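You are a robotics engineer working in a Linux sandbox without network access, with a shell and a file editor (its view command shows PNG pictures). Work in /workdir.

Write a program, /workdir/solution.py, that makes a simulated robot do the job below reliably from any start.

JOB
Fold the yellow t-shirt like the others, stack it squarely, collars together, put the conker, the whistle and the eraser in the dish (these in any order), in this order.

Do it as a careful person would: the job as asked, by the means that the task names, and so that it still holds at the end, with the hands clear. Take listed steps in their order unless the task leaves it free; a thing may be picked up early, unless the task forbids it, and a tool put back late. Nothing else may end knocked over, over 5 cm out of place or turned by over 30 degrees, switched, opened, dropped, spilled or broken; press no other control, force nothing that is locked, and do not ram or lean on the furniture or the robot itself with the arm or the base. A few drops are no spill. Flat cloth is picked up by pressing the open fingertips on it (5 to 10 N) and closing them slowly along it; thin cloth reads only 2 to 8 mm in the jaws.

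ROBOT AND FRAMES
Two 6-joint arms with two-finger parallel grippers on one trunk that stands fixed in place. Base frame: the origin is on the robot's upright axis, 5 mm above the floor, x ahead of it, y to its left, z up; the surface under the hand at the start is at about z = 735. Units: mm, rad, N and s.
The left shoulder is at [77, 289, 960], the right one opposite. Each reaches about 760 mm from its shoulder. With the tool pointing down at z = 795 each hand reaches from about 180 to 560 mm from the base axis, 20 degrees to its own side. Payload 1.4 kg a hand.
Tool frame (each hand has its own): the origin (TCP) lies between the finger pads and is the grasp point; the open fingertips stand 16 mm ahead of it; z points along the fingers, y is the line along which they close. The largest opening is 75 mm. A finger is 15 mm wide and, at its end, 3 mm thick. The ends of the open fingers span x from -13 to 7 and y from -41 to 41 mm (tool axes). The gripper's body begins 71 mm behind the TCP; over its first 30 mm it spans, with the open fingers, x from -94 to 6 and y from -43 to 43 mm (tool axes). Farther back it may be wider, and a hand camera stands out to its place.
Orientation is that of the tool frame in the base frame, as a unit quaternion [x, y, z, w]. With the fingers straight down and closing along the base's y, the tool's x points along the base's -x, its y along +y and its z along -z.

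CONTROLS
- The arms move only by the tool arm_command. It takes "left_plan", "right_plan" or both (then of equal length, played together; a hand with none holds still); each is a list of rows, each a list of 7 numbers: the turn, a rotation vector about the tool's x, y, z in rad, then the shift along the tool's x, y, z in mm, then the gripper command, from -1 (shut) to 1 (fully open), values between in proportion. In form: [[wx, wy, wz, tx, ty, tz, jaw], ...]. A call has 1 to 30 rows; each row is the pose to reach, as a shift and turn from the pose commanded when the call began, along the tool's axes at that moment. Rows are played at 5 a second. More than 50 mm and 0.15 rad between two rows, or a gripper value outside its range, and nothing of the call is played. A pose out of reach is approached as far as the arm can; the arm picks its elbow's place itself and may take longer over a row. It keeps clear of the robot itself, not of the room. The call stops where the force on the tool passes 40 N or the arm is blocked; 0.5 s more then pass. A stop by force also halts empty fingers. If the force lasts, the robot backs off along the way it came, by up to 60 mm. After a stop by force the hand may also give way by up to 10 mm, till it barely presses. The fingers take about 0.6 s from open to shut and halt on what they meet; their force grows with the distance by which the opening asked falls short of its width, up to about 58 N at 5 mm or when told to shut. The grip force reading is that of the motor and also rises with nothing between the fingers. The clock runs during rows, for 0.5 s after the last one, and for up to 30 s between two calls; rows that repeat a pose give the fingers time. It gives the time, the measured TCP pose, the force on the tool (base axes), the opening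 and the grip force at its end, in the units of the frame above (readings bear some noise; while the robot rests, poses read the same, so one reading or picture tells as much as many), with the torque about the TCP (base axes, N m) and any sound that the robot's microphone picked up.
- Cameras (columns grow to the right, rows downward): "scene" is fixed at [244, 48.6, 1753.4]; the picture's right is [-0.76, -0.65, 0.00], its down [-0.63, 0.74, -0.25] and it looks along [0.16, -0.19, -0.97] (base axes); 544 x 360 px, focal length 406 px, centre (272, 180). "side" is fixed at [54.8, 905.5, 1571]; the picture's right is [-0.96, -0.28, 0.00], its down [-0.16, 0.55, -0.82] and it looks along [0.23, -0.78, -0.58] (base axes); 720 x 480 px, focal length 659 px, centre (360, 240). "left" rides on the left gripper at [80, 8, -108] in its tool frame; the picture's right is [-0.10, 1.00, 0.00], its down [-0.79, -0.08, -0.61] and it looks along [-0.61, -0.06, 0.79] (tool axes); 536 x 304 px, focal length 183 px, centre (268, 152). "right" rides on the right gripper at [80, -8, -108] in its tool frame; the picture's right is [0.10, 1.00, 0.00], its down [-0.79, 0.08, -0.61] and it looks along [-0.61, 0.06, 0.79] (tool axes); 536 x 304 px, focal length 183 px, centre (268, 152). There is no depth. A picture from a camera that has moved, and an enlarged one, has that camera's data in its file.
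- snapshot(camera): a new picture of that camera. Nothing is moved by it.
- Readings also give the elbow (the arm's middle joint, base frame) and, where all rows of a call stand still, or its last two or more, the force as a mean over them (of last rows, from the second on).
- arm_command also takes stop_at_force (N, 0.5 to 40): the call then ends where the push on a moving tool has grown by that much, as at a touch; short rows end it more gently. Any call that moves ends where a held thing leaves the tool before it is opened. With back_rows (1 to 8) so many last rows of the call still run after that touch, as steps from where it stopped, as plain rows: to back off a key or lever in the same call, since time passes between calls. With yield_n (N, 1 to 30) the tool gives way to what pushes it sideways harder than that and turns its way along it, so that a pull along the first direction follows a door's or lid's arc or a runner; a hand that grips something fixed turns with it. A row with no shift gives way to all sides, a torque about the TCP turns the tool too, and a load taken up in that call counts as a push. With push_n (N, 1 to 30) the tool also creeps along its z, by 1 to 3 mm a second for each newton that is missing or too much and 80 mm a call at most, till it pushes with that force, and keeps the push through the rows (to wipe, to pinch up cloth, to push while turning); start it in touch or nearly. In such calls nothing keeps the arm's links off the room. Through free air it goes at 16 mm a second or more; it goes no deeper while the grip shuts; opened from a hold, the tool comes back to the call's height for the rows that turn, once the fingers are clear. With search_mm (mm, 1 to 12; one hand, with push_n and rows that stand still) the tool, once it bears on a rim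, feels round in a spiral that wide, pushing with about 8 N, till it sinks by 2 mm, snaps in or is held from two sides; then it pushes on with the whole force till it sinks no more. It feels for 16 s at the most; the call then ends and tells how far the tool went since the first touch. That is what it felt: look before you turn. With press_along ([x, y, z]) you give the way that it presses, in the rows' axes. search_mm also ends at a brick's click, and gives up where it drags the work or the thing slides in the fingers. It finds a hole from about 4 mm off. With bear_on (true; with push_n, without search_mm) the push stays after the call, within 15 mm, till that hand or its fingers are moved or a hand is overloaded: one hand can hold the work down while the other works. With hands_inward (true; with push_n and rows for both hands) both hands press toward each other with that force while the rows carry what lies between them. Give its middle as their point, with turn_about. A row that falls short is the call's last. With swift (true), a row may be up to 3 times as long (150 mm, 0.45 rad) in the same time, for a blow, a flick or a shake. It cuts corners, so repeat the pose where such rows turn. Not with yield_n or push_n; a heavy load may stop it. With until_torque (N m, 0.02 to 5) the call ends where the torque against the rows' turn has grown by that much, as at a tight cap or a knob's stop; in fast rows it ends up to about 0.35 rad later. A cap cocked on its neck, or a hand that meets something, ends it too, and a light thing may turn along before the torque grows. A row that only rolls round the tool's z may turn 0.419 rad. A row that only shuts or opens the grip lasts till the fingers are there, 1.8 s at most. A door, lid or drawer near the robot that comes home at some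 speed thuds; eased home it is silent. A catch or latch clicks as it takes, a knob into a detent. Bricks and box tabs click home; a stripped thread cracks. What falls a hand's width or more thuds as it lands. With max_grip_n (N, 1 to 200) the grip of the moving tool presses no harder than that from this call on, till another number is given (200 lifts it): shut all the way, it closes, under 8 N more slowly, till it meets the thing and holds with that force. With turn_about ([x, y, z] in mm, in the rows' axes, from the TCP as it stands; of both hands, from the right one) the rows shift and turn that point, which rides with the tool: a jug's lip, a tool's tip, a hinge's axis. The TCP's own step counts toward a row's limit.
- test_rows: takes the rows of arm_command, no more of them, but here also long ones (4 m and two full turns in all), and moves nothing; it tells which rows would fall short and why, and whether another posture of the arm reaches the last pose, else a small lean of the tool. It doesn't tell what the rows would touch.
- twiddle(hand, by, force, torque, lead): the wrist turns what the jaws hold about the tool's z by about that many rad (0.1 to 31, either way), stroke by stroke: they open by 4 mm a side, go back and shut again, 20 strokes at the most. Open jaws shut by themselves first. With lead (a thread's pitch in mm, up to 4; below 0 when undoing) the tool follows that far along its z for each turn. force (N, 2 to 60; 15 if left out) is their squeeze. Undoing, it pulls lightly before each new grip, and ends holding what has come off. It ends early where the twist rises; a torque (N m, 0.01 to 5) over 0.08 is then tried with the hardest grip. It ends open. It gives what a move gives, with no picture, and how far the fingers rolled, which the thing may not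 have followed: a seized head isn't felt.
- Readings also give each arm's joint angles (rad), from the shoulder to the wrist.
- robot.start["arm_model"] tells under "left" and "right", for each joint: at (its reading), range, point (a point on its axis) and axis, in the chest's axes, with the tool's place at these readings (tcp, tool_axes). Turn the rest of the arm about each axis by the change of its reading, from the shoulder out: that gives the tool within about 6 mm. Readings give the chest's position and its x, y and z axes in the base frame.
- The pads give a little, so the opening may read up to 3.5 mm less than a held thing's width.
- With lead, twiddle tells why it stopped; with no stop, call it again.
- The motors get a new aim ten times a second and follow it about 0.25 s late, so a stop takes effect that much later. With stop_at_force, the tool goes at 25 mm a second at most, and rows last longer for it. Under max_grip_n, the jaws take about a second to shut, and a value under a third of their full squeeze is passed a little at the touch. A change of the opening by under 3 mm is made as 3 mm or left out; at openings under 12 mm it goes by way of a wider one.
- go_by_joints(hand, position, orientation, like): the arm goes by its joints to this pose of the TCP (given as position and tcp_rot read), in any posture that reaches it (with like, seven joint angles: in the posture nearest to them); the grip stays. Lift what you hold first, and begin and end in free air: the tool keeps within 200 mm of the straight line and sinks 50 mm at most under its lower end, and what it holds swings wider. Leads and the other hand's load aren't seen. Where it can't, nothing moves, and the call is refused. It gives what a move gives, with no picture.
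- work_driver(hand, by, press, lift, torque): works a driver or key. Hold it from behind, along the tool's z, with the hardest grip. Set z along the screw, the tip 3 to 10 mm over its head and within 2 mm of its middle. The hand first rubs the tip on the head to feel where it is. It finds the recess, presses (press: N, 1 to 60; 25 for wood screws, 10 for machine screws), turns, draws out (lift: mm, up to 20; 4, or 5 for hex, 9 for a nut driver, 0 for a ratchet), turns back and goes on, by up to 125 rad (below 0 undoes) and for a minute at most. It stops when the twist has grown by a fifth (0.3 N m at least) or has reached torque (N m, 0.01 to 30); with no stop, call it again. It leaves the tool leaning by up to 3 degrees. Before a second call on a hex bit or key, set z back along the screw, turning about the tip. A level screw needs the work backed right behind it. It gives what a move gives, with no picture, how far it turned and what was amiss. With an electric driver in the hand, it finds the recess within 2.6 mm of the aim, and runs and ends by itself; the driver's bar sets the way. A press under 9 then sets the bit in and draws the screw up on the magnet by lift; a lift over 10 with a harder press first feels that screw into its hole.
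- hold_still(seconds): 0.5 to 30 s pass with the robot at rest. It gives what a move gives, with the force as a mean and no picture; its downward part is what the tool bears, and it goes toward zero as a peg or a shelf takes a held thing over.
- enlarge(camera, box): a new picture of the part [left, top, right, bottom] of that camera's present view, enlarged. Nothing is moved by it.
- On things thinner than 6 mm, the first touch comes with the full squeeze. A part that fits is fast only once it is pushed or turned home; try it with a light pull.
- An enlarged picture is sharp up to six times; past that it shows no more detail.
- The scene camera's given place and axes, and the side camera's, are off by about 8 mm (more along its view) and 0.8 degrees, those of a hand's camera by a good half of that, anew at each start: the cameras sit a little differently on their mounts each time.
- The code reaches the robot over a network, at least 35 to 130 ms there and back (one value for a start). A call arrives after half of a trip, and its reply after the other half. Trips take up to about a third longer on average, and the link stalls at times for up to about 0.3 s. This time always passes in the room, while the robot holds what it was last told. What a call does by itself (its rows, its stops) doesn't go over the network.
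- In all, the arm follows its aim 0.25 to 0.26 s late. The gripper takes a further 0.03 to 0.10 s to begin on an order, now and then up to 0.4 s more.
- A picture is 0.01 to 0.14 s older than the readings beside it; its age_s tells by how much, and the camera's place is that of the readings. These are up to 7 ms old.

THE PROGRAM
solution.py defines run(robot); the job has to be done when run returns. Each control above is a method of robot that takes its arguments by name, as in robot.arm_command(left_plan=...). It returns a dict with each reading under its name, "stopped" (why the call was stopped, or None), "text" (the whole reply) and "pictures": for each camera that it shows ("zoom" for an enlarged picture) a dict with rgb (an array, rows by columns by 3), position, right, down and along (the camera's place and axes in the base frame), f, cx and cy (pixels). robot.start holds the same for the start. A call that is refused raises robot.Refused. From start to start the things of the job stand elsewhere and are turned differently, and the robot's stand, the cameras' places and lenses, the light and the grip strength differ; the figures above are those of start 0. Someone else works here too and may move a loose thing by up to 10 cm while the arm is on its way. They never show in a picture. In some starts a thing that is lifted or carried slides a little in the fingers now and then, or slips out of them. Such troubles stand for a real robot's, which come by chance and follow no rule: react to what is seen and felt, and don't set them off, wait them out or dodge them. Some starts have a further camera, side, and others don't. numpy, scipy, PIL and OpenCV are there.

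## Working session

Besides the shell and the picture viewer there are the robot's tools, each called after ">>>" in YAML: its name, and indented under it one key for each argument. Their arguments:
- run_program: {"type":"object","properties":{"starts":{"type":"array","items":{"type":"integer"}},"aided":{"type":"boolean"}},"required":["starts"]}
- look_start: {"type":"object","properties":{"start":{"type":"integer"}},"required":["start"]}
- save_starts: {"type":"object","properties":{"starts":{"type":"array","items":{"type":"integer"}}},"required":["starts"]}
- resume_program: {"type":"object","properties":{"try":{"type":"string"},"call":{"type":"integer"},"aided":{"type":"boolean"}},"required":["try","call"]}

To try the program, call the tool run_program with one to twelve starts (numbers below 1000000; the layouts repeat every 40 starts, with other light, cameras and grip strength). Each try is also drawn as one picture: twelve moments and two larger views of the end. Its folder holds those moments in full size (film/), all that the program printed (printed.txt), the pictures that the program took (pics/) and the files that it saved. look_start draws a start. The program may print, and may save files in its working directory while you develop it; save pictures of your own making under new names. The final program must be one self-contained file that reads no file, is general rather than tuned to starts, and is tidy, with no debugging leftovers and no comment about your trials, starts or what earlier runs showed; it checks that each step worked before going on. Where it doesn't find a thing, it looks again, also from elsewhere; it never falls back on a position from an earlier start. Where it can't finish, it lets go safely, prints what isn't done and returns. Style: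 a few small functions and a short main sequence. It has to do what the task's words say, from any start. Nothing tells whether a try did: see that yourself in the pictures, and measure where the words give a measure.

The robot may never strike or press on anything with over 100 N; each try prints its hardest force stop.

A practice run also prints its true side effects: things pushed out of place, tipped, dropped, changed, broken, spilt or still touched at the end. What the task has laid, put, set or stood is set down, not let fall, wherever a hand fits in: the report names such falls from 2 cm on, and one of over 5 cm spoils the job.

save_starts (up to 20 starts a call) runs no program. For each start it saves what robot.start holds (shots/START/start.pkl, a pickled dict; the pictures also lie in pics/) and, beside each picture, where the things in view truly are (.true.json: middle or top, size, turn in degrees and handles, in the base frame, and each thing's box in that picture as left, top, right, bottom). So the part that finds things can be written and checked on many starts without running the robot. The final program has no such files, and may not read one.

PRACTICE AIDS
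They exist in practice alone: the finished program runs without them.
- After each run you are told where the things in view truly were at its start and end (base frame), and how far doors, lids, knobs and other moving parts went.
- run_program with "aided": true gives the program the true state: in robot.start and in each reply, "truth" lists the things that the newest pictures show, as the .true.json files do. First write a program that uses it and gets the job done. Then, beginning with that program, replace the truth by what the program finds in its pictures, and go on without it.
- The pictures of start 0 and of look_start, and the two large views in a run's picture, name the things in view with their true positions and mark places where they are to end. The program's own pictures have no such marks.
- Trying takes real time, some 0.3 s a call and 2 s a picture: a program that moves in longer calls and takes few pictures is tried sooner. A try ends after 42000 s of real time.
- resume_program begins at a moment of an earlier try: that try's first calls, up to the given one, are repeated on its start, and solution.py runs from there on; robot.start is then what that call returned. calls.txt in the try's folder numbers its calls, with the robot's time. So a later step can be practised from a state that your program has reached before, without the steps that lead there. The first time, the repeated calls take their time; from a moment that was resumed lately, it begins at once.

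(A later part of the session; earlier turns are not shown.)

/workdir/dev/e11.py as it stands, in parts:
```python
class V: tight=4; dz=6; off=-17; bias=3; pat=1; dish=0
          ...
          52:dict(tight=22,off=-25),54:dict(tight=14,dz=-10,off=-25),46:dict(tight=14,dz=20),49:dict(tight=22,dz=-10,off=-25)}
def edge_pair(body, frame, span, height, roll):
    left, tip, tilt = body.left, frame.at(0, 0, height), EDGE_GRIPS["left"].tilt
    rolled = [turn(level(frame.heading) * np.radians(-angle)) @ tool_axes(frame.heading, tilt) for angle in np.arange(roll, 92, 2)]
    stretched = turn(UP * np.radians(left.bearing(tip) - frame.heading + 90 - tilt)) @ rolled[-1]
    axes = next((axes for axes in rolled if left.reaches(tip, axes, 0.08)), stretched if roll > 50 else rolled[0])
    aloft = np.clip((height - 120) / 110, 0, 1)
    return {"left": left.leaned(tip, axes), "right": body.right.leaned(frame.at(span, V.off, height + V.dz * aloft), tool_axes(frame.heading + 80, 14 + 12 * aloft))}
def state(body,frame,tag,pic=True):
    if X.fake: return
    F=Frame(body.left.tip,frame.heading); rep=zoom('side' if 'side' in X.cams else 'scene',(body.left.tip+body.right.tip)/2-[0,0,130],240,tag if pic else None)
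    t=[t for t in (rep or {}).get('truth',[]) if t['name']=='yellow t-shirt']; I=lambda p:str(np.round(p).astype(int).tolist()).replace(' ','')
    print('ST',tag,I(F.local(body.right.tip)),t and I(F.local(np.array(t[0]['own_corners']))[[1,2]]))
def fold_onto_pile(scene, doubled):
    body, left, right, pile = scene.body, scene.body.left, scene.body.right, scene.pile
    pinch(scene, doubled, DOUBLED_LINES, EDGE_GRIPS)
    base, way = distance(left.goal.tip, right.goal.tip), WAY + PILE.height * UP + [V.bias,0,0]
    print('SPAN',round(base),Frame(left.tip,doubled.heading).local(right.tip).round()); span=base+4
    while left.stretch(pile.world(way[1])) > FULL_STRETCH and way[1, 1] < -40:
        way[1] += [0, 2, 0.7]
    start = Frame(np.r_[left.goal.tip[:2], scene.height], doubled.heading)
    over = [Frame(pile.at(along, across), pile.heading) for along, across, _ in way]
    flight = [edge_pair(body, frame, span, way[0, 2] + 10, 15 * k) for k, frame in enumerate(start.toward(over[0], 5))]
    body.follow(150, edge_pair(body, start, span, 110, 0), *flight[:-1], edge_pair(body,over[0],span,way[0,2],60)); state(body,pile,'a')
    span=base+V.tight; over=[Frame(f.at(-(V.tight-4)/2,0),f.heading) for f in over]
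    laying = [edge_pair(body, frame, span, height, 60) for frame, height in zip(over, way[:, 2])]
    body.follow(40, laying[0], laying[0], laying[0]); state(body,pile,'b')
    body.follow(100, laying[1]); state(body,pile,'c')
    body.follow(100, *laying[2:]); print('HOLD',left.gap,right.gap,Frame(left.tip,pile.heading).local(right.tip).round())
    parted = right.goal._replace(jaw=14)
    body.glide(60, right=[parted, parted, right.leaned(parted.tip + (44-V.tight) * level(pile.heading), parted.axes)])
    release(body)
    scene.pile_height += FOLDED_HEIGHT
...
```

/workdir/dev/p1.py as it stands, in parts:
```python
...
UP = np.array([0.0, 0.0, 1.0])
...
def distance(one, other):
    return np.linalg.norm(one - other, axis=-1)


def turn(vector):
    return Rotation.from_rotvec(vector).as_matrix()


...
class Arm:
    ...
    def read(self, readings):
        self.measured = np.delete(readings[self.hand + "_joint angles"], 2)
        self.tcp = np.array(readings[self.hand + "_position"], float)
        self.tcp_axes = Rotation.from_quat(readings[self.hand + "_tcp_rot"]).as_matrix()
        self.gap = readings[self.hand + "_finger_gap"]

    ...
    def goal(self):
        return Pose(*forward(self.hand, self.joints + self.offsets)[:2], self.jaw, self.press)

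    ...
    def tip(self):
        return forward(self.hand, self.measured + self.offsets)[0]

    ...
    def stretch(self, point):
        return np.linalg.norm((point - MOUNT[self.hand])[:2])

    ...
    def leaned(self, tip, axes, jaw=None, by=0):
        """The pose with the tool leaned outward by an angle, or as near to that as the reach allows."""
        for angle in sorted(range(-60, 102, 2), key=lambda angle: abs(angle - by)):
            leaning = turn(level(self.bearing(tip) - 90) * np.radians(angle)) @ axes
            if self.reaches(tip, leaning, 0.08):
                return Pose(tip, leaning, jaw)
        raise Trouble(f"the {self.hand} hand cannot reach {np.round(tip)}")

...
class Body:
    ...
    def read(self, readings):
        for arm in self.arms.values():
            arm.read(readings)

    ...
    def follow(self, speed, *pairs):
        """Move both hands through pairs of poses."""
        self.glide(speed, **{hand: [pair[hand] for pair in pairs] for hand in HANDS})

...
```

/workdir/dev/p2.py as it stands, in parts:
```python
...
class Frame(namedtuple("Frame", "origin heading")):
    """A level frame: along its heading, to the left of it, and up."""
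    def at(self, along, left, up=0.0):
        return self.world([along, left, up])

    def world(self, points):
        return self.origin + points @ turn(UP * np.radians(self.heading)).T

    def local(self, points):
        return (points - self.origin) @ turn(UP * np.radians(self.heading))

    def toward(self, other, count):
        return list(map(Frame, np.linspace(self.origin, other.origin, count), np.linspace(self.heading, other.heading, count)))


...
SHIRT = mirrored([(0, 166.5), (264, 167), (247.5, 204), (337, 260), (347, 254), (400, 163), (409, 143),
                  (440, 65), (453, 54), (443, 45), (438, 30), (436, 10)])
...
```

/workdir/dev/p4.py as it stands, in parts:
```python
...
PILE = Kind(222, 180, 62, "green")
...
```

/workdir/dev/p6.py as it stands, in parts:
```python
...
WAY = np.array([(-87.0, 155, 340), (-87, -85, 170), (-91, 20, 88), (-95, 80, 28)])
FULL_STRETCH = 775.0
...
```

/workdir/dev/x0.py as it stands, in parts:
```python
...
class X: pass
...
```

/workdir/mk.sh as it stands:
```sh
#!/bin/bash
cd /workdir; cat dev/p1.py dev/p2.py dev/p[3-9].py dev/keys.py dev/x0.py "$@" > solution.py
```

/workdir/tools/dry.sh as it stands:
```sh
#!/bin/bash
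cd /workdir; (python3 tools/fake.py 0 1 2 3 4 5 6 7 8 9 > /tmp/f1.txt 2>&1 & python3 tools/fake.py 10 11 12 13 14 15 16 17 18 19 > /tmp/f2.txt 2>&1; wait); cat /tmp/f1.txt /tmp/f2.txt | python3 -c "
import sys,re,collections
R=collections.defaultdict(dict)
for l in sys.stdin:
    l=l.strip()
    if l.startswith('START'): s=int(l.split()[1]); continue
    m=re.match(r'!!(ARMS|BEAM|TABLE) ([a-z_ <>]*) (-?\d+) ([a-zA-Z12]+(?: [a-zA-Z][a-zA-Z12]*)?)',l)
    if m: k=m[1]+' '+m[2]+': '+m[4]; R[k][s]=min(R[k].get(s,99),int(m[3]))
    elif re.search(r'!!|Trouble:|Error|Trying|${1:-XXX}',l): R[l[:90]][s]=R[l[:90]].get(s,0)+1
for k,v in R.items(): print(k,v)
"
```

View /workdir/view/a.png

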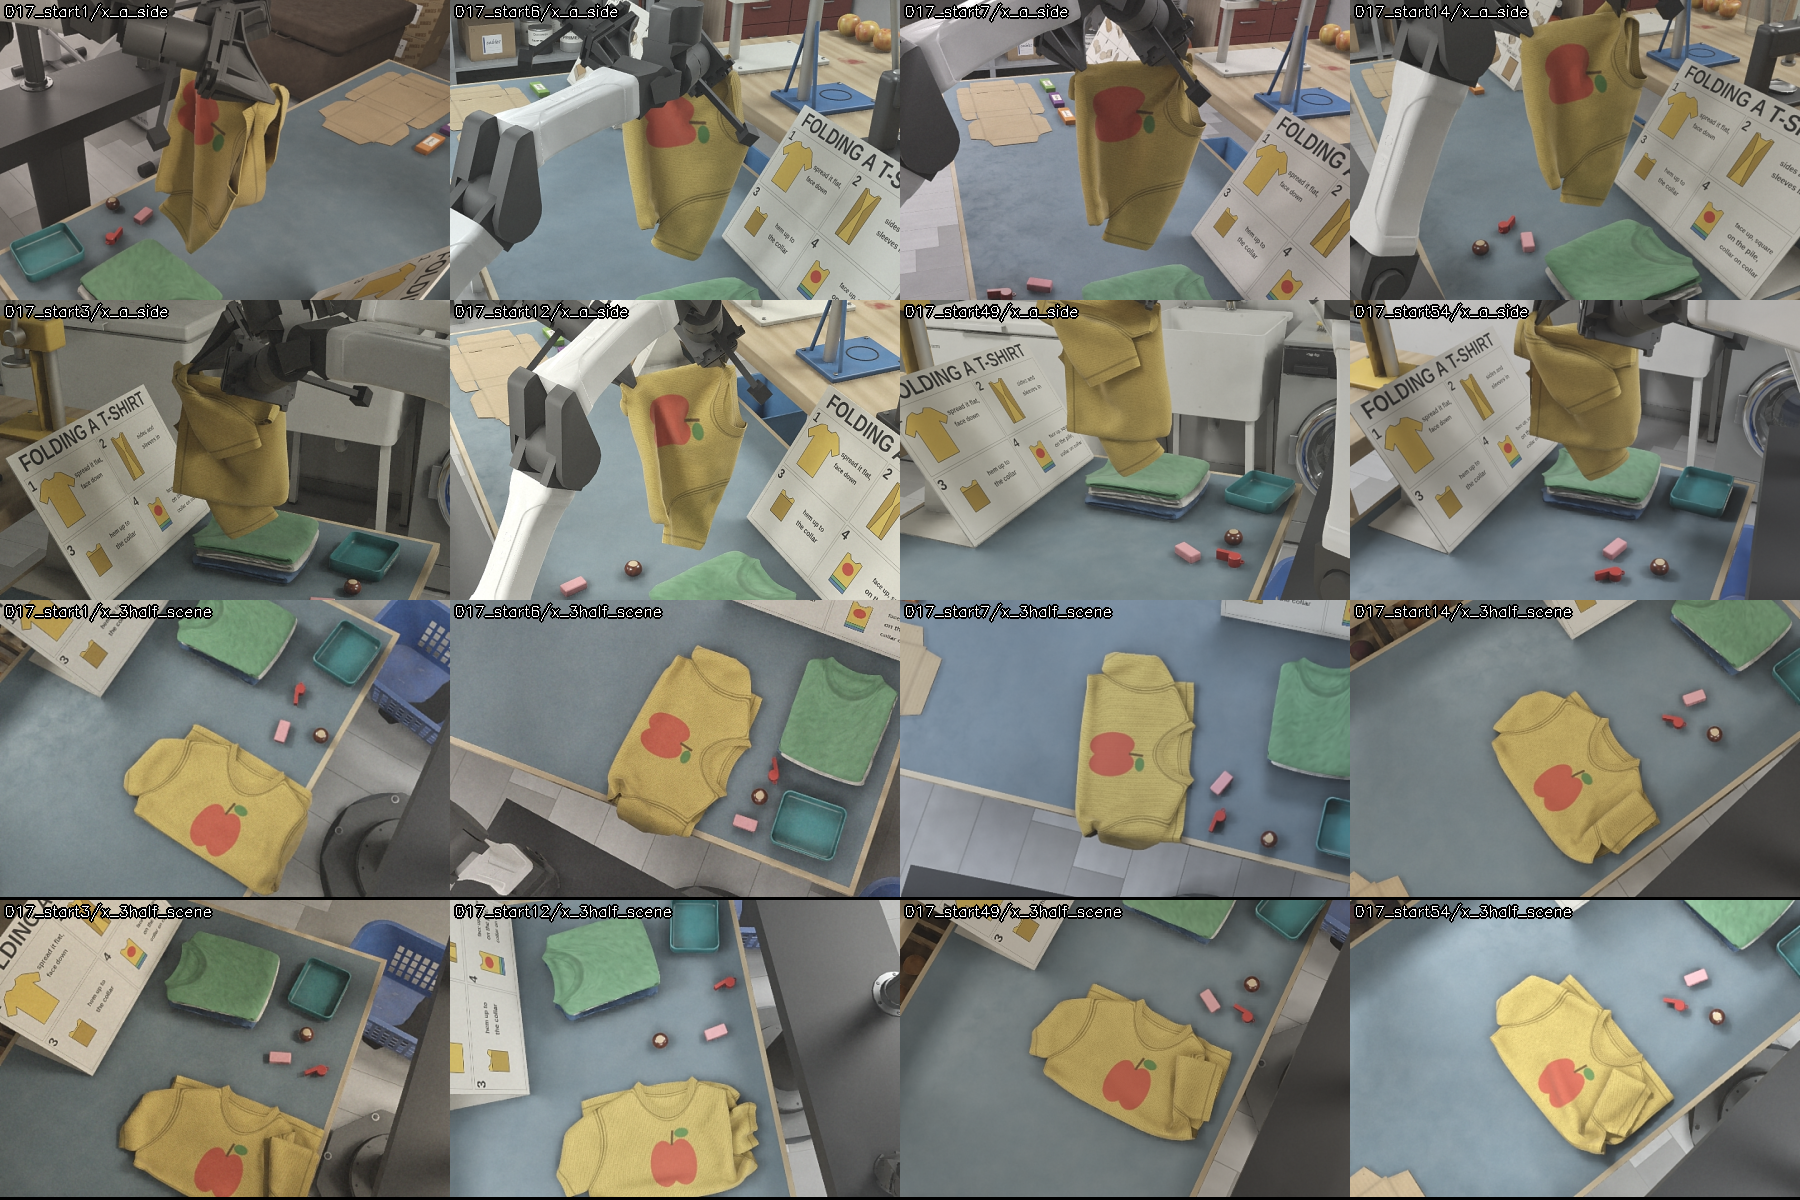

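```bash
cd /workdir && python3 - <<'E'
s=open('dev/e11.py').read()
s=s[:s.index('class V')]+'''class V: tight=10; dz=-10; off=-23; bias=1; dish=0; dip=-45; now=0
VARIANTS={41:dict(dip=-70),46:dict(dip=-70),54:dict(dip=-70),None:dict(dip=-20)}
'''+s[s.index('def edge_pair'):]
s=s.replace('frame.at(span, V.off, height + V.dz * aloft)','frame.at(np.sqrt(span**2-(V.now*aloft)**2), V.off, height + V.now * aloft)')
s=s.replace("[[1,2]]))\n","[[1]])); return t and F.local(np.array(t[0]['own_corners']))[1][1]>5\n")
a=s.index("    base, way = "); b=s.index("    body.follow(100, laying[1])")
s=s[:a]+'''    span, way = distance(left.goal.tip, right.goal.tip)+V.tight, WAY + PILE.height * UP + [V.bias,-6,0]
    while left.stretch(pile.world(way[1])) > FULL_STRETCH and way[1, 1] < -40:
        way[1] += [0, 2, 0.7]
    start = Frame(np.r_[left.goal.tip[:2], scene.height], doubled.heading)
    over = [Frame(pile.at(along, across), pile.heading) for along, across, _ in way]
    V.now=V.dip
    flight = [edge_pair(body, frame, span, way[0, 2] + 25, 15 * k) for k, frame in enumerate(start.toward(over[0], 5))]
    body.follow(150, edge_pair(body, start, span, 110, 0),edge_pair(body, start, span, 230, 0), flight[0]); state(body,start,'0',0)
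    body.follow(150, *flight[1:]); state(body,pile,'a')
    V.now=V.dz
    laying = [edge_pair(body, frame, span, height, 60) for frame, height in zip(over, way[:, 2])]
    body.follow(60, laying[0], laying[0]); bad=state(body,pile,'b')
    def variant(dz=V.dz,less=0,yaw=0,up=0):
        V.now=dz; p=edge_pair(body,over[0],span-less,way[0,2]+up,60); V.now=V.dz
        p['right']=right.leaned(p['right'].tip,turn(UP*np.radians(yaw))@p['right'].axes); return p
    for name,kw in(('yaw-',dict(yaw=-50)),('dip',dict(dz=-90,up=45)),('raise',dict(dz=50)),('yaw+',dict(yaw=35))):
        if bad or X.fake:
            body.follow(100,variant(**kw)); state(body,pile,name,0); body.follow(100,laying[0]); bad=state(body,pile,'back',0)
'''+s[b:]
s=s.replace("; state(body,pile,'c')","")
open('dev/e12.py','w').write(s)
E
./mk.sh dev/e12.py; tools/dry.sh "Not done" 2>&1 | cut -c1-200 | tail -30
```

```text
ARMS fold_onto_pile follow: fingers w2 {1: -33, 2: -29, 3: -18, 4: -13, 5: -26, 7: 9, 8: -13, 10: -20, 15: -16, 16: 14, 18: 10}
Not done: folding and stacking the t-shirt, and putting the conker, the whistle and the er {2: 1, 6: 1, 19: 1}
```

```bash
cd /workdir && grep -h -E "Not done" /tmp/f1.txt /tmp/f2.txt | cut -c95-; sed -i "s/if bad or X.fake:/if bad:/" dev/e12.py; ./mk.sh dev/e12.py; tools/dry.sh "Not done" 2>&1 | cut -c1-200 | tail -30;  grep -h -E "Not done" /tmp/f1.txt /tmp/f2.txt | cut -c95-
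```

```text
 in the dish; the right hand cannot reach [ 731.  -84. 1139.].
 in the dish; the right hand cannot reach [ 664.  114. 1128.].
 in the dish; the right hand cannot reach [ 650.  129. 1135.].
```

```bash
cd /workdir && python3 - <<'E'
s=open('dev/e12.py').read()
s=s.replace("(('yaw-',dict(yaw=-50)),('dip',dict(dz=-90,up=45)),('raise',dict(dz=50)),('yaw+',dict(yaw=35)))","(('yaw-',dict(yaw=-40)),('dip',dict(dz=-90,up=45)),('raise',dict(dz=40,up=-25)),('slack',dict(less=35)))")
s=s.replace("if bad:","if bad or X.fake:")
open('dev/e12.py','w').write(s)
E
./mk.sh dev/e12.py; tools/dry.sh "Not done" 2>&1 | cut -c1-200 | tail -30;  grep -h -E "Not done" /tmp/f1.txt /tmp/f2.txt | cut -c95-
```

```text
ARMS fold_onto_pile follow: fingers w2 {1: -16, 2: -15, 3: 4, 4: 10, 5: -3, 6: -2, 8: 10, 10: -7, 15: 9, 19: -13}
```

```bash
cd /workdir && python3 - <<'E'
s=open('dev/e12.py').read()
s=s.replace("(('yaw-',dict(yaw=-40)),('dip',dict(dz=-90,up=45)),('raise',dict(dz=40,up=-25)),('slack',dict(less=35)))","(('yaw-',dict(yaw=-35)),('raise',dict(dz=40,up=-25)),('yaw+',dict(yaw=30)))")
s=s.replace("VARIANTS={41:dict(dip=-70),46:dict(dip=-70),54:dict(dip=-70),None:dict(dip=-20)}","VARIANTS={54:dict(dip=-60),None:dict(dip=-25)}")
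open('dev/e12.py','w').write(s)
E
./mk.sh dev/e12.py; tools/dry.sh "Not done" 2>&1 | cut -c1-200 | tail -30;  grep -h -E "Not done" /tmp/f1.txt /tmp/f2.txt | cut -c95-
```

```text
ARMS fold_onto_pile follow: fingers w2 {1: -2, 2: -1, 5: 7, 6: 5, 10: 3, 19: -6}
Not done: folding and stacking the t-shirt, and putting the conker, the whistle and the er {6: 1, 19: 1}
 in the dish; the right hand cannot reach [ 664.  114. 1128.].
 in the dish; the right hand cannot reach [ 650.  129. 1135.].
```

```bash
cd /workdir && python3 - <<'E'
s=open('dev/e12.py').read()
s=s.replace("(('yaw-',dict(yaw=-35)),('raise',dict(dz=40,up=-25)),('yaw+',dict(yaw=30)))","(('yaw-',dict(yaw=-22)),('dip',dict(dz=-90,up=45)),('raise',dict(dz=40,up=-25)))")
open('dev/e12.py','w').write(s)
E
./mk.sh dev/e12.py; tools/dry.sh "Not done" 2>&1 | cut -c1-200 | tail -30;  grep -h -E "Not done" /tmp/f1.txt /tmp/f2.txt | cut -c95-
```

```text
(no output)
```

>>> run_program:
  starts: [1,3,4,5,6,7,12,14,41,44,47,54]
  aided: true

```text
start 1: the program ran to its end; ended at 192 s after 98 calls; force stops 0; side effects: none; picture: runs/018_start1/film.png
truly, at the start (base frame, mm): yellow t-shirt middle [618.0, 228.0, 736.0], its own corners (two of the hem, then the upper outer ends) [[405.0, 417.0, 735.0], [371.0, 86.0, 736.0], [707.0, -35.0, 737.0], [758.0, 468.0, 737.0]], the middle of its top edge [820.0, 207.0, 735.0], 100% lying open; conker middle [363.0, -63.0, 746.0], turned 159.0 degrees; finds dish top [397.0, -254.0, 738.0], turned -97.0 degrees; whistle middle [442.0, -121.0, 743.0], turned -68.0 degrees; eraser middle [435.0, -34.0, 742.0], turned -79.0 degrees; dish middle [397.0, -254.0, 748.0], turned -97.0 degrees; folded green t-shirt middle [633.0, -180.0,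 786.0], turned -91.0 degrees; folded white t-shirt middle [639.0, -186.0, 764.0], turned -90.0 degrees; folded blue t-shirt middle [642.0, -182.0, 744.0], turned -93.0 degrees
truly, at the end (base frame, mm): yellow t-shirt middle [628.0, -183.0, 808.0], its own corners (two of the hem, then the upper outer ends) [[728.0, -157.0, 797.0], [754.0, -230.0, 794.0], [666.0, -132.0, 797.0], [643.0, -222.0, 806.0]], the middle of its top edge [722.0, -179.0, 803.0], 27% lying open; conker middle [363.0, -63.0, 746.0], turned 159.0 degrees; finds dish top [397.0, -254.0, 738.0], turned -97.0 degrees; whistle middle [442.0, -121.0, 743.0], turned -68.0 degrees; eraser middle [435.0, -34.0, 742.0], turned -79.0 degrees

start 3: the program ran to its end; ended at 168 s after 104 calls; force stops 0; side effects: none; picture: runs/018_start3/film.png
truly, at the start (base frame, mm): yellow t-shirt middle [546.0, 248.0, 747.0], its own corners (two of the hem, then the upper outer ends) [[324.0, 427.0, 746.0], [305.0, 95.0, 747.0], [647.0, -10.0, 747.0], [675.0, 494.0, 747.0]], the middle of its top edge [749.0, 237.0, 746.0], 100% lying open; conker middle [379.0, -108.0, 756.0], turned 124.0 degrees; finds dish top [390.0, -218.0, 748.0], turned -94.0 degrees; whistle middle [331.0, -36.0, 753.0], turned -136.0 degrees; eraser middle [412.0, -39.0, 752.0], turned 18.0 degrees; dish middle [390.0, -218.0, 758.0], turned -94.0 degrees; folded green t-shirt middle [595.0, -153.0, 796.0], turned -86.0 degrees; folded white t-shirt middle [601.0, -156.0, 775.0], turned -85.0 degrees; folded blue t-shirt middle [606.0, -152.0, 754.0], turned -87.0 degrees
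truly, at the end (base frame, mm): yellow t-shirt middle [582.0, -159.0, 821.0], its own corners (two of the hem, then the upper outer ends) [[678.0, -126.0, 808.0], [663.0, -143.0, 808.0], [608.0, -101.0, 808.0], [613.0, -196.0, 816.0]], the middle of its top edge [679.0, -137.0, 813.0], 26% lying open; conker middle [379.0, -108.0, 756.0], turned 124.0 degrees; finds dish top [390.0, -218.0, 748.0], turned -94.0 degrees; whistle middle [331.0, -36.0, 753.0], turned -136.0 degrees; eraser middle [412.0, -39.0, 752.0], turned 18.0 degrees

start 4: the program ran to its end; ended at 228 s after 116 calls; force stops 0; side effects: none; picture: runs/018_start4/film.png
truly, at the start (base frame, mm): yellow t-shirt middle [546.0, 333.0, 743.0], its own corners (two of the hem, then the upper outer ends) [[325.0, 514.0, 742.0], [304.0, 182.0, 743.0], [645.0, 74.0, 744.0], [677.0, 578.0, 744.0]], the middle of its top edge [748.0, 320.0, 742.0], 100% lying open; conker middle [417.0, 73.0, 753.0], turned -129.0 degrees; finds dish top [341.0, -154.0, 745.0], turned -88.0 degrees; whistle middle [371.0, -31.0, 750.0], turned -123.0 degrees; eraser middle [297.0, -43.0, 749.0], turned -108.0 degrees; dish middle [341.0, -154.0, 755.0], turned -88.0 degrees; folded green t-shirt middle [574.0, -101.0, 793.0], turned -92.0 degrees; folded white t-shirt middle [577.0, -109.0, 771.0], turned -91.0 degrees; folded blue t-shirt middle [583.0, -105.0, 751.0], turned -94.0 degrees
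truly, at the end (base frame, mm): yellow t-shirt middle [571.0, -102.0, 815.0], its own corners (two of the hem, then the upper outer ends) [[680.0, -60.0, 806.0], [692.0, -132.0, 803.0], [598.0, -50.0, 804.0], [586.0, -142.0, 812.0]], the middle of its top edge [670.0, -104.0, 815.0], 27% lying open; conker middle [411.0, -77.0, 753.0], turned 58.0 degrees; finds dish top [341.0, -155.0, 745.0], turned -88.0 degrees; whistle middle [371.0, -31.0, 750.0], turned -123.0 degrees; eraser middle [297.0, -43.0, 749.0], turned -108.0 degrees

start 5: the program ran to its end; ended at 197 s after 110 calls; force stops 0; side effects: none; picture: runs/018_start5/film.png
truly, at the start (base frame, mm): yellow t-shirt middle [576.0, 228.0, 745.0], its own corners (two of the hem, then the upper outer ends) [[353.0, 407.0, 744.0], [336.0, 74.0, 745.0], [677.0, -30.0, 746.0], [703.0, 474.0, 746.0]], the middle of its top edge [778.0, 218.0, 744.0], 100% lying open; conker middle [433.0, -119.0, 755.0], turned -101.0 degrees; finds dish top [390.0, -280.0, 747.0], turned -103.0 degrees; whistle middle [353.0, -150.0, 752.0], turned 149.0 degrees; eraser middle [390.0, -10.0, 751.0], turned 122.0 degrees; dish middle [390.0, -280.0, 757.0], turned -103.0 degrees
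truly, at the end (base frame, mm): yellow t-shirt middle [591.0, -225.0, 820.0], its own corners (two of the hem, then the upper outer ends) [[684.0, -217.0, 807.0], [657.0, -240.0, 819.0], [613.0, -156.0, 806.0], [632.0, -262.0, 817.0]], the middle of its top edge [694.0, -217.0, 810.0], 25% lying open; conker middle [433.0, -119.0, 755.0], turned -101.0 degrees; finds dish top [390.0, -280.0, 747.0], turned -103.0 degrees; whistle middle [353.0, -150.0, 752.0], turned 149.0 degrees; eraser middle [390.0, -10.0, 751.0], turned 122.0 degrees

start 6: the program ran to its end; ended at 290 s after 151 calls; force stops 0; side effects: none; picture: runs/018_start6/film.png
truly, at the start (base frame, mm): yellow t-shirt middle [518.0, 432.0, 738.0], its own corners (two of the hem, then the upper outer ends) [[278.0, 587.0, 738.0], [295.0, 254.0, 739.0], [645.0, 186.0, 739.0], [620.0, 690.0, 739.0]], the middle of its top edge [720.0, 443.0, 738.0], 100% lying open; conker middle [421.0, 157.0, 748.0], turned -109.0 degrees; finds dish top [386.0, -63.0, 740.0], turned -81.0 degrees; whistle middle [494.0, 158.0, 745.0], turned 3.0 degrees; eraser middle [293.0, 208.0, 744.0], turned -80.0 degrees; dish middle [386.0, -63.0, 750.0], turned -81.0 degrees; folded green t-shirt middle [595.0, -19.0, 788.0], turned -85.0 degrees; folded white t-shirt middle [599.0, -26.0, 767.0], turned -84.0 degrees; folded blue t-shirt middle [604.0, -21.0, 746.0], turned -86.0 degrees
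truly, at the end (base frame, mm): yellow t-shirt middle [578.0, -19.0, 813.0], its own corners (two of the hem, then the upper outer ends) [[669.0, 2.0, 800.0], [649.0, 4.0, 800.0], [586.0, 45.0, 799.0], [612.0, -55.0, 816.0]], the middle of its top edge [691.0, -1.0, 801.0], 27% lying open; conker middle [392.0, 45.0, 748.0], turned -137.0 degrees; finds dish top [386.0, -63.0, 740.0], turned -81.0 degrees; whistle middle [452.0, 46.0, 745.0], turned -140.0 degrees; eraser middle [335.0, 48.0, 744.0], turned -81.0 degrees

start 7: the program ran to its end; ended at 166 s after 92 calls; force stops 0; side effects: none; picture: runs/018_start7/film.png
truly, at the start (base frame, mm): yellow t-shirt middle [592.0, 191.0, 737.0], its own corners (two of the hem, then the upper outer ends) [[381.0, 383.0, 737.0], [342.0, 53.0, 737.0], [676.0, -73.0, 738.0], [735.0, 428.0, 738.0]], the middle of its top edge [793.0, 167.0, 737.0], 100% lying open; conker middle [335.0, -158.0, 747.0], turned 176.0 degrees; finds dish top [379.0, -309.0, 739.0], turned -93.0 degrees; whistle middle [349.0, -57.0, 744.0], turned -10.0 degrees; eraser middle [424.0, -48.0, 743.0], turned -29.0 degrees; dish middle [379.0, -309.0, 749.0], turned -93.0 degrees; folded green t-shirt middle [582.0, -209.0, 787.0], turned -91.0 degrees; folded white t-shirt middle [588.0, -214.0, 766.0], turned -90.0 degrees; folded blue t-shirt middle [592.0, -210.0, 745.0], turned -92.0 degrees
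truly, at the end (base frame, mm): yellow t-shirt middle [575.0, -211.0, 810.0], its own corners (two of the hem, then the upper outer ends) [[673.0, -166.0, 799.0], [668.0, -224.0, 799.0], [601.0, -158.0, 798.0], [598.0, -244.0, 810.0]], the middle of its top edge [683.0, -208.0, 804.0], 26% lying open; conker middle [335.0, -158.0, 747.0], turned 176.0 degrees; finds dish top [379.0, -309.0, 739.0], turned -93.0 degrees; whistle middle [349.0, -57.0, 744.0], turned -10.0 degrees; eraser middle [424.0, -48.0, 743.0], turned -29.0 degrees

start 12: the program ran to its end; ended at 186 s after 104 calls; force stops 0; side effects: none; picture: runs/018_start12/film.png
truly, at the start (base frame, mm): yellow t-shirt middle [483.0, 201.0, 742.0], its own corners (two of the hem, then the upper outer ends) [[271.0, 393.0, 741.0], [234.0, 62.0, 742.0], [569.0, -62.0, 743.0], [625.0, 439.0, 743.0]], the middle of its top edge [684.0, 179.0, 741.0], 100% lying open; conker middle [401.0, -21.0, 752.0], turned 74.0 degrees; finds dish top [280.0, -260.0, 744.0], turned -102.0 degrees; whistle middle [245.0, -112.0, 749.0], turned -158.0 degrees; eraser middle [286.0, -17.0, 748.0], turned 10.0 degrees; folded green t-shirt middle [493.0, -196.0, 792.0], turned -83.0 degrees; folded white t-shirt middle [500.0, -197.0, 770.0], turned -82.0 degrees; dish middle [280.0, -260.0, 754.0], turned -102.0 degrees; folded blue t-shirt middle [505.0, -190.0, 750.0], turned -85.0 degrees; folding card middle [769.0, -175.0, 872.0], turned -90.0 degrees
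truly, at the end (base frame, mm): yellow t-shirt middle [479.0, -195.0, 815.0], its own corners (two of the hem, then the upper outer ends) [[571.0, -165.0, 804.0], [531.0, -167.0, 807.0], [501.0, -124.0, 803.0], [515.0, -230.0, 812.0]], the middle of its top edge [587.0, -182.0, 808.0], 26% lying open; conker middle [401.0, -21.0, 752.0], turned 74.0 degrees; finds dish top [280.0, -260.0, 744.0], turned -102.0 degrees; whistle middle [245.0, -112.0, 749.0], turned -158.0 degrees; eraser middle [286.0, -17.0, 748.0], turned 10.0 degrees

start 14: the program ran to its end; ended at 169 s after 92 calls; force stops 0; side effects: none; picture: runs/018_start14/film.png
truly, at the start (base frame, mm): yellow t-shirt middle [479.0, 170.0, 735.0], its own corners (two of the hem, then the upper outer ends) [[278.0, 372.0, 734.0], [223.0, 44.0, 735.0], [551.0, -97.0, 735.0], [633.0, 401.0, 735.0]], the middle of its top edge [679.0, 137.0, 734.0], 100% lying open; conker middle [304.0, -75.0, 744.0], turned -6.0 degrees; finds dish top [268.0, -314.0, 736.0], turned -96.0 degrees; whistle middle [381.0, -30.0, 741.0], turned -143.0 degrees; eraser middle [390.0, -100.0, 740.0], turned -112.0 degrees; folded green t-shirt middle [471.0, -276.0, 784.0], turned -90.0 degrees; folded white t-shirt middle [478.0, -278.0, 763.0], turned -89.0 degrees; dish middle [268.0, -314.0, 746.0], turned -96.0 degrees; folded blue t-shirt middle [483.0, -274.0, 742.0], turned -91.0 degrees; folding card middle [742.0, -218.0, 865.0], turned -97.0 degrees
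truly, at the end (base frame, mm): yellow t-shirt middle [462.0, -277.0, 809.0], its own corners (two of the hem, then the upper outer ends) [[558.0, -236.0, 796.0], [548.0, -266.0, 796.0], [494.0, -213.0, 796.0], [499.0, -315.0, 804.0]], the middle of its top edge [571.0, -278.0, 796.0], 26% lying open; conker middle [304.0, -75.0, 744.0], turned -6.0 degrees; finds dish top [268.0, -314.0, 736.0], turned -96.0 degrees; whistle middle [381.0, -30.0, 741.0], turned -143.0 degrees; eraser middle [390.0, -100.0, 740.0], turned -112.0 degrees; dish middle [268.0, -314.0, 746.0], turned -96.0 degrees

start 41: the program ran to its end; ended at 197 s after 110 calls; force stops 0; side effects: none; picture: runs/018_start41/film.png
truly, at the start (base frame, mm): yellow t-shirt middle [618.0, 228.0, 746.0], its own corners (two of the hem, then the upper outer ends) [[405.0, 417.0, 745.0], [371.0, 86.0, 746.0], [707.0, -35.0, 746.0], [758.0, 468.0, 746.0]], the middle of its top edge [820.0, 207.0, 745.0], 100% lying open; conker middle [363.0, -63.0, 755.0], turned 159.0 degrees; finds dish top [397.0, -254.0, 747.0], turned -97.0 degrees; whistle middle [442.0, -121.0, 752.0], turned -68.0 degrees; eraser middle [435.0, -34.0, 751.0], turned -79.0 degrees; dish middle [397.0, -254.0, 757.0], turned -97.0 degrees; folded green t-shirt middle [633.0, -180.0, 795.0], turned -91.0 degrees; folded white t-shirt middle [639.0, -186.0, 774.0], turned -90.0 degrees; folded blue t-shirt middle [642.0, -182.0, 753.0], turned -93.0 degrees
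truly, at the end (base frame, mm): yellow t-shirt middle [622.0, -175.0, 820.0], its own corners (two of the hem, then the upper outer ends) [[720.0, -161.0, 809.0], [716.0, -162.0, 807.0], [641.0, -111.0, 807.0], [646.0, -208.0, 823.0]], the middle of its top edge [722.0, -177.0, 814.0], 26% lying open; conker middle [363.0, -63.0, 755.0], turned 159.0 degrees; finds dish top [397.0, -254.0, 747.0], turned -97.0 degrees; whistle middle [442.0, -121.0, 752.0], turned -68.0 degrees; eraser middle [435.0, -34.0, 751.0], turned -79.0 degrees

start 44: the program ran to its end; ended at 232 s after 123 calls; force stops 0; side effects: none; picture: runs/018_start44/film.png
truly, at the start (base frame, mm): yellow t-shirt middle [546.0, 333.0, 735.0], its own corners (two of the hem, then the upper outer ends) [[325.0, 514.0, 735.0], [304.0, 182.0, 736.0], [645.0, 74.0, 736.0], [677.0, 578.0, 736.0]], the middle of its top edge [748.0, 320.0, 735.0], 100% lying open; conker middle [417.0, 73.0, 745.0], turned -129.0 degrees; finds dish top [341.0, -154.0, 737.0], turned -88.0 degrees; whistle middle [371.0, -31.0, 742.0], turned -123.0 degrees; eraser middle [297.0, -43.0, 741.0], turned -108.0 degrees; dish middle [341.0, -154.0, 747.0], turned -88.0 degrees
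truly, at the end (base frame, mm): yellow t-shirt middle [559.0, -101.0, 810.0], its own corners (two of the hem, then the upper outer ends) [[652.0, -94.0, 797.0], [628.0, -85.0, 803.0], [583.0, -36.0, 797.0], [587.0, -149.0, 806.0]], the middle of its top edge [678.0, -99.0, 797.0], 26% lying open; conker middle [432.0, -21.0, 745.0], turned -136.0 degrees; finds dish top [341.0, -154.0, 737.0], turned -88.0 degrees; whistle middle [371.0, -31.0, 742.0], turned -123.0 degrees; eraser middle [297.0, -43.0, 741.0], turned -108.0 degrees

start 47: the program ran to its end; ended at 172 s after 92 calls; force stops 0; side effects: none; picture: runs/018_start47/film.png
truly, at the start (base frame, mm): yellow t-shirt middle [592.0, 191.0, 743.0], its own corners (two of the hem, then the upper outer ends) [[381.0, 383.0, 743.0], [342.0, 53.0, 744.0], [676.0, -73.0, 744.0], [735.0, 428.0, 744.0]], the middle of its top edge [793.0, 167.0, 743.0], 100% lying open; conker middle [335.0, -158.0, 753.0], turned 176.0 degrees; finds dish top [379.0, -309.0, 745.0], turned -93.0 degrees; whistle middle [349.0, -57.0, 750.0], turned -10.0 degrees; eraser middle [424.0, -48.0, 749.0], turned -29.0 degrees; dish middle [379.0, -309.0, 755.0], turned -93.0 degrees; folded green t-shirt middle [582.0, -209.0, 793.0], turned -91.0 degrees; folded white t-shirt middle [588.0, -214.0, 772.0], turned -90.0 degrees; folded blue t-shirt middle [592.0, -210.0, 751.0], turned -92.0 degrees
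truly, at the end (base frame, mm): yellow t-shirt middle [578.0, -210.0, 815.0], its own corners (two of the hem, then the upper outer ends) [[683.0, -162.0, 809.0], [677.0, -230.0, 805.0], [602.0, -163.0, 804.0], [598.0, -253.0, 813.0]], the middle of its top edge [687.0, -212.0, 818.0], 27% lying open; conker middle [335.0, -158.0, 753.0], turned 176.0 degrees; finds dish top [379.0, -309.0, 745.0], turned -93.0 degrees; whistle middle [349.0, -57.0, 750.0], turned -10.0 degrees; eraser middle [424.0, -48.0, 749.0], turned -29.0 degrees

start 54: the program ran to its end; ended at 166 s after 92 calls; force stops 0; side effects: none; picture: runs/018_start54/film.png
truly, at the start (base frame, mm): yellow t-shirt middle [479.0, 170.0, 738.0], its own corners (two of the hem, then the upper outer ends) [[278.0, 372.0, 737.0], [223.0, 44.0, 738.0], [551.0, -97.0, 738.0], [633.0, 401.0, 738.0]], the middle of its top edge [679.0, 137.0, 737.0], 100% lying open; conker middle [304.0, -75.0, 747.0], turned -6.0 degrees; finds dish top [268.0, -314.0, 739.0], turned -96.0 degrees; whistle middle [381.0, -30.0, 744.0], turned -143.0 degrees; eraser middle [390.0, -100.0, 743.0], turned -112.0 degrees; folded green t-shirt middle [471.0, -276.0, 787.0], turned -90.0 degrees; folded white t-shirt middle [478.0, -278.0, 766.0], turned -89.0 degrees; folded blue t-shirt middle [483.0, -274.0, 745.0], turned -91.0 degrees; dish middle [268.0, -314.0, 749.0], turned -96.0 degrees; folding card middle [742.0, -218.0, 868.0], turned -97.0 degrees
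truly, at the end (base frame, mm): yellow t-shirt middle [469.0, -274.0, 810.0], its own corners (two of the hem, then the upper outer ends) [[571.0, -234.0, 799.0], [579.0, -285.0, 799.0], [498.0, -212.0, 799.0], [498.0, -314.0, 807.0]], the middle of its top edge [574.0, -274.0, 810.0], 26% lying open; conker middle [304.0, -75.0, 747.0], turned -6.0 degrees; finds dish top [268.0, -314.0, 739.0], turned -96.0 degrees; whistle middle [381.0, -30.0, 744.0], turned -143.0 degrees; eraser middle [390.0, -100.0, 743.0], turned -112.0 degrees; dish middle [268.0, -314.0, 749.0], turned -96.0 degrees
```

```bash
cd /workdir && cat > tools/st.sh <<'E'
#!/bin/bash
cd /workdir; for d in $(ls -d runs/$1_start* | sort -V); do echo -n "== ${d##*start} "; grep -v -E "^CAL|^SHIRT|^PLAN|^SEEN|^THING|^GOT|^FINAL|^None|^PINCH.* (85|5.|6.|7.|80) [0-9]*$" $d/out.txt | sed -E 's/ +/ /g; s/\. / /g; s/\.\]/]/g; s/, /,/g; s/\.0//g; s/PINCH (.)[a-z]*/P\1/; s/ST //; s/\[\[/[/; s/\]\]/]/' | cut -c1-150 | tr '\n' '|'; grep -E "^SHIRT (end|pat)" $d/out.txt | grep -o "top [0-9]*" | tr '\n' ' ';  grep -E "^SHIRT half" $d/out.txt | python3 -c "
import sys,re
for l in sys.stdin: print(str(eval(re.findall(r'corners (\[\[.*\]\])',l)[0])[:3]).replace(' ',''),end='')"; echo; done
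E
chmod +x tools/st.sh; tools/st.sh 018; cat > tools/top2.py <<'E'
import cv2,glob,sys,numpy as np
ims=[]
for f in sorted(glob.glob(f'/workdir/runs/{sys.argv[1]}_start*/x_top2.png'),key=lambda d:int(d.split('start')[1].split('/')[0])):
    im=cv2.imread(f)[15:305,20:280].copy(); cv2.putText(im,f.split('start')[1].split('/')[0],(3,16),0,.6,(255,255,255),2); ims.append(im)
while len(ims)%6: ims.append(ims[0]*0)
cv2.imwrite('/workdir/view/a.png',np.vstack([np.hstack(ims[k:k+6]) for k in range(0,len(ims),6)]))
E
python3 tools/top2.py 018
```

```text
== 1 HOLD 3.8 2.8|Pl 6.6 0 32|Pr 4.5 90 30|0 [156,-22,-39] [186,-32,-251]|a [151,-22,-38] [178,-31,-245]|b [157,-20,-8] [210,-38,-211]|HOLD 3.8 4.2 [151 -23 -10]|top 101 top 91 [[441,170,-3],[449,-109,-43],[378,-114,-12]]
== 3 HOLD 3.6 3|Pl 6.9 0 32|Pr 4.3 90 30|0 [155,-23,-40] [150,-10,-255]|a [151,-22,-43] [126,20,-243]|b [158,-20,-11] [156,24,-213]|yaw- [155,-19,-14] [151,25,-211]|back [157,-23,-7] [155,19,-213]|dip [134,-22,-75] [84,29,-264]|back [158,-19,-16] [151,23,-215]|raise [154,-21,28] [171,29,-175]|back [158,-21,-18] [139,23,-220]|HOLD 3.6 4 [158 -23 -2]|top 107 top 103 [[434,160,2],[424,-147,9],[384,-176,-10]]
== 4 HOLD 3.4 3.2|Pl 6.4 0 32|Pr 6.4 90 30|0 [155,-18,-44] [158,-28,-268]|a [149,-23,-44] [154,-13,-261]|b [156,-22,-10] [197,-26,-224]|HOLD 5.7 6 [157 -24 -5]|top 95 top 90 [[443,164,-3],[448,-158,-2],[374,-127,1]]
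== 5 HOLD 3.3 3.6|Pl 6.6 0 32|Pr 4 90 30|0 [154,-21,-33] [138,8,-245]|a [150,-22,-41] [111,27,-243]|b [156,-23,-18] [126,25,-225]|yaw- [153,-23,-13] [128,21,-219]|back [156,-26,-4] [127,19,-212]|dip [136,-22,-67] [71,32,-253]|back [157,-23,-11] [126,26,-218]|raise [153,-23,33] [151,18,-180]|back [155,-23,-7] [124,28,-211]|HOLD 4 3.6 [158 -23 -10]|top 116 top 105 [[431,156,2],[433,-144,-28],[346,-155,-80]]
== 6 HOLD 3.6 2.9|Pl 5.5 0 32|Pr 3.8 95 38|0 [160,-22,-45] [137,15,-262]|a [153,-23,-41] [125,12,-259]|b [158,-22,-13] [153,16,-234]|yaw- [156,-23,-5] [159,19,-223]|back [160,-27,-1] [159,17,-221]|dip [135,-20,-77] [65,43,-267]|back [162,-19,-9] [150,31,-226]|raise [157,-23,26] [174,32,-192]|back [159,-21,-5] [139,39,-218]|HOLD 4 3.6 [161 -22 -1]|top 115 top 100 [[436,166,-1],[434,-156,-2],[395,-156,3]]
== 7 HOLD 3.1 3.1|Pl 4.9 0 32|Pr 4.4 90 30|0 [152,-24,-36] [143,-34,-250]|a [148,-23,-42] [123,-27,-257]|b [156,-20,-8] [168,-38,-225]|HOLD 4.2 4.4 [152 -22 -11]|top 111 top 97 [[431,163,1],[415,-149,6],[397,-149,13]]
== 12 HOLD 2.7 3.6|Pl 5.2 0 32|Pr 3.8 90 30|0 [149,-17,-40] [141,-16,-268]|a [145,-24,-38] [118,13,-245]|b [150,-23,-14] [137,24,-219]|yaw- [148,-22,-16] [134,28,-219]|back [150,-23,-13] [139,25,-217]|dip [127,-22,-73] [70,40,-254]|back [153,-21,-14] [135,33,-216]|raise [148,-22,24] [152,32,-182]|back [152,-22,-9] [135,36,-208]|HOLD 4.8 3.4 [152 -24 -3]|top 103 top 99 [[427,157,0],[419,-157,7],[403,-108,28]]
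== 14 HOLD 3.4 2.7|Pl 8.2 0 32|Pr 3.7 90 30|0 [156,-23,-45] [113,5,-279]|a [148,-25,-36] [118,-15,-269]|b [157,-23,-10] [155,-13,-246]|HOLD 4.8 3.4 [157 -22 -6]|top 122 top 107 [[430,149,1],[406,-178,1],[406,-146,20]]
== 41 HOLD 3.3 2.6|Pl 6.3 0 32|Pr 5 90 30|0 [155,-19,-49] [154,-3,-264]|a [152,-23,-39] [140,15,-246]|b [156,-22,-16] [162,17,-226]|yaw- [154,-20,-2] [166,21,-209]|back [155,-24,-3] [164,20,-210]|dip [135,-23,-68] [100,29,-260]|back [157,-23,-6] [165,26,-211]|raise [153,-22,25] [178,30,-176]|back [156,-22,-8] [162,33,-206]|HOLD 5.6 4.3 [152 -23 -8]|top 112 top 104 [[444,162,2],[430,-121,-37],[361,-130,-68]]
== 44 {'dip': -25}|HOLD 3.5 2.7|Pl 7 0 32|Pr 3.5 90 30|0 [162,-21,-27] [138,24,-258]|a [163,-24,-25] [114,45,-232]|b [165,-24,-16] [122,46,-225]|yaw- [163,-21,-11] [129,46,-220]|back [165,-25,-4] [136,44,-214]|dip [137,-21,-81] [45,51,-249]|back [165,-24,-19] [119,47,-227]|raise [158,-27,44] [167,43,-173]|back [165,-24,-15] [122,50,-215]|HOLD 3.9 3.1 [164 -22 -2]|top 116 top 106 [[436,158,0],[434,-161,7],[410,-124,11]]
== 47 {'dip': -25}|HOLD 3.5 2.8|Pl 5 0 32|Pr 4.8 90 30|0 [159,-19,-20] [167,-34,-243]|a [155,-23,-21] [164,-38,-242]|b [156,-23,-15] [169,-33,-237]|HOLD 4.2 4.2 [155 -24 -6]|top 109 top 95 [[443,159,1],[426,-149,12],[403,-151,19]]
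== 54 {'dip': -60}|HOLD 3 3.6|Pl 6.2 0 32|Pr 5 90 30|0 [147,-24,-55] [127,-31,-272]|a [146,-26,-46] [145,-13,-257]|b [156,-23,-14] [183,-22,-228]|HOLD 4 4.2 [157 -22 -8]|top 99 top 99 [[432,158,2],[411,-158,2],[362,-200,4]]
```

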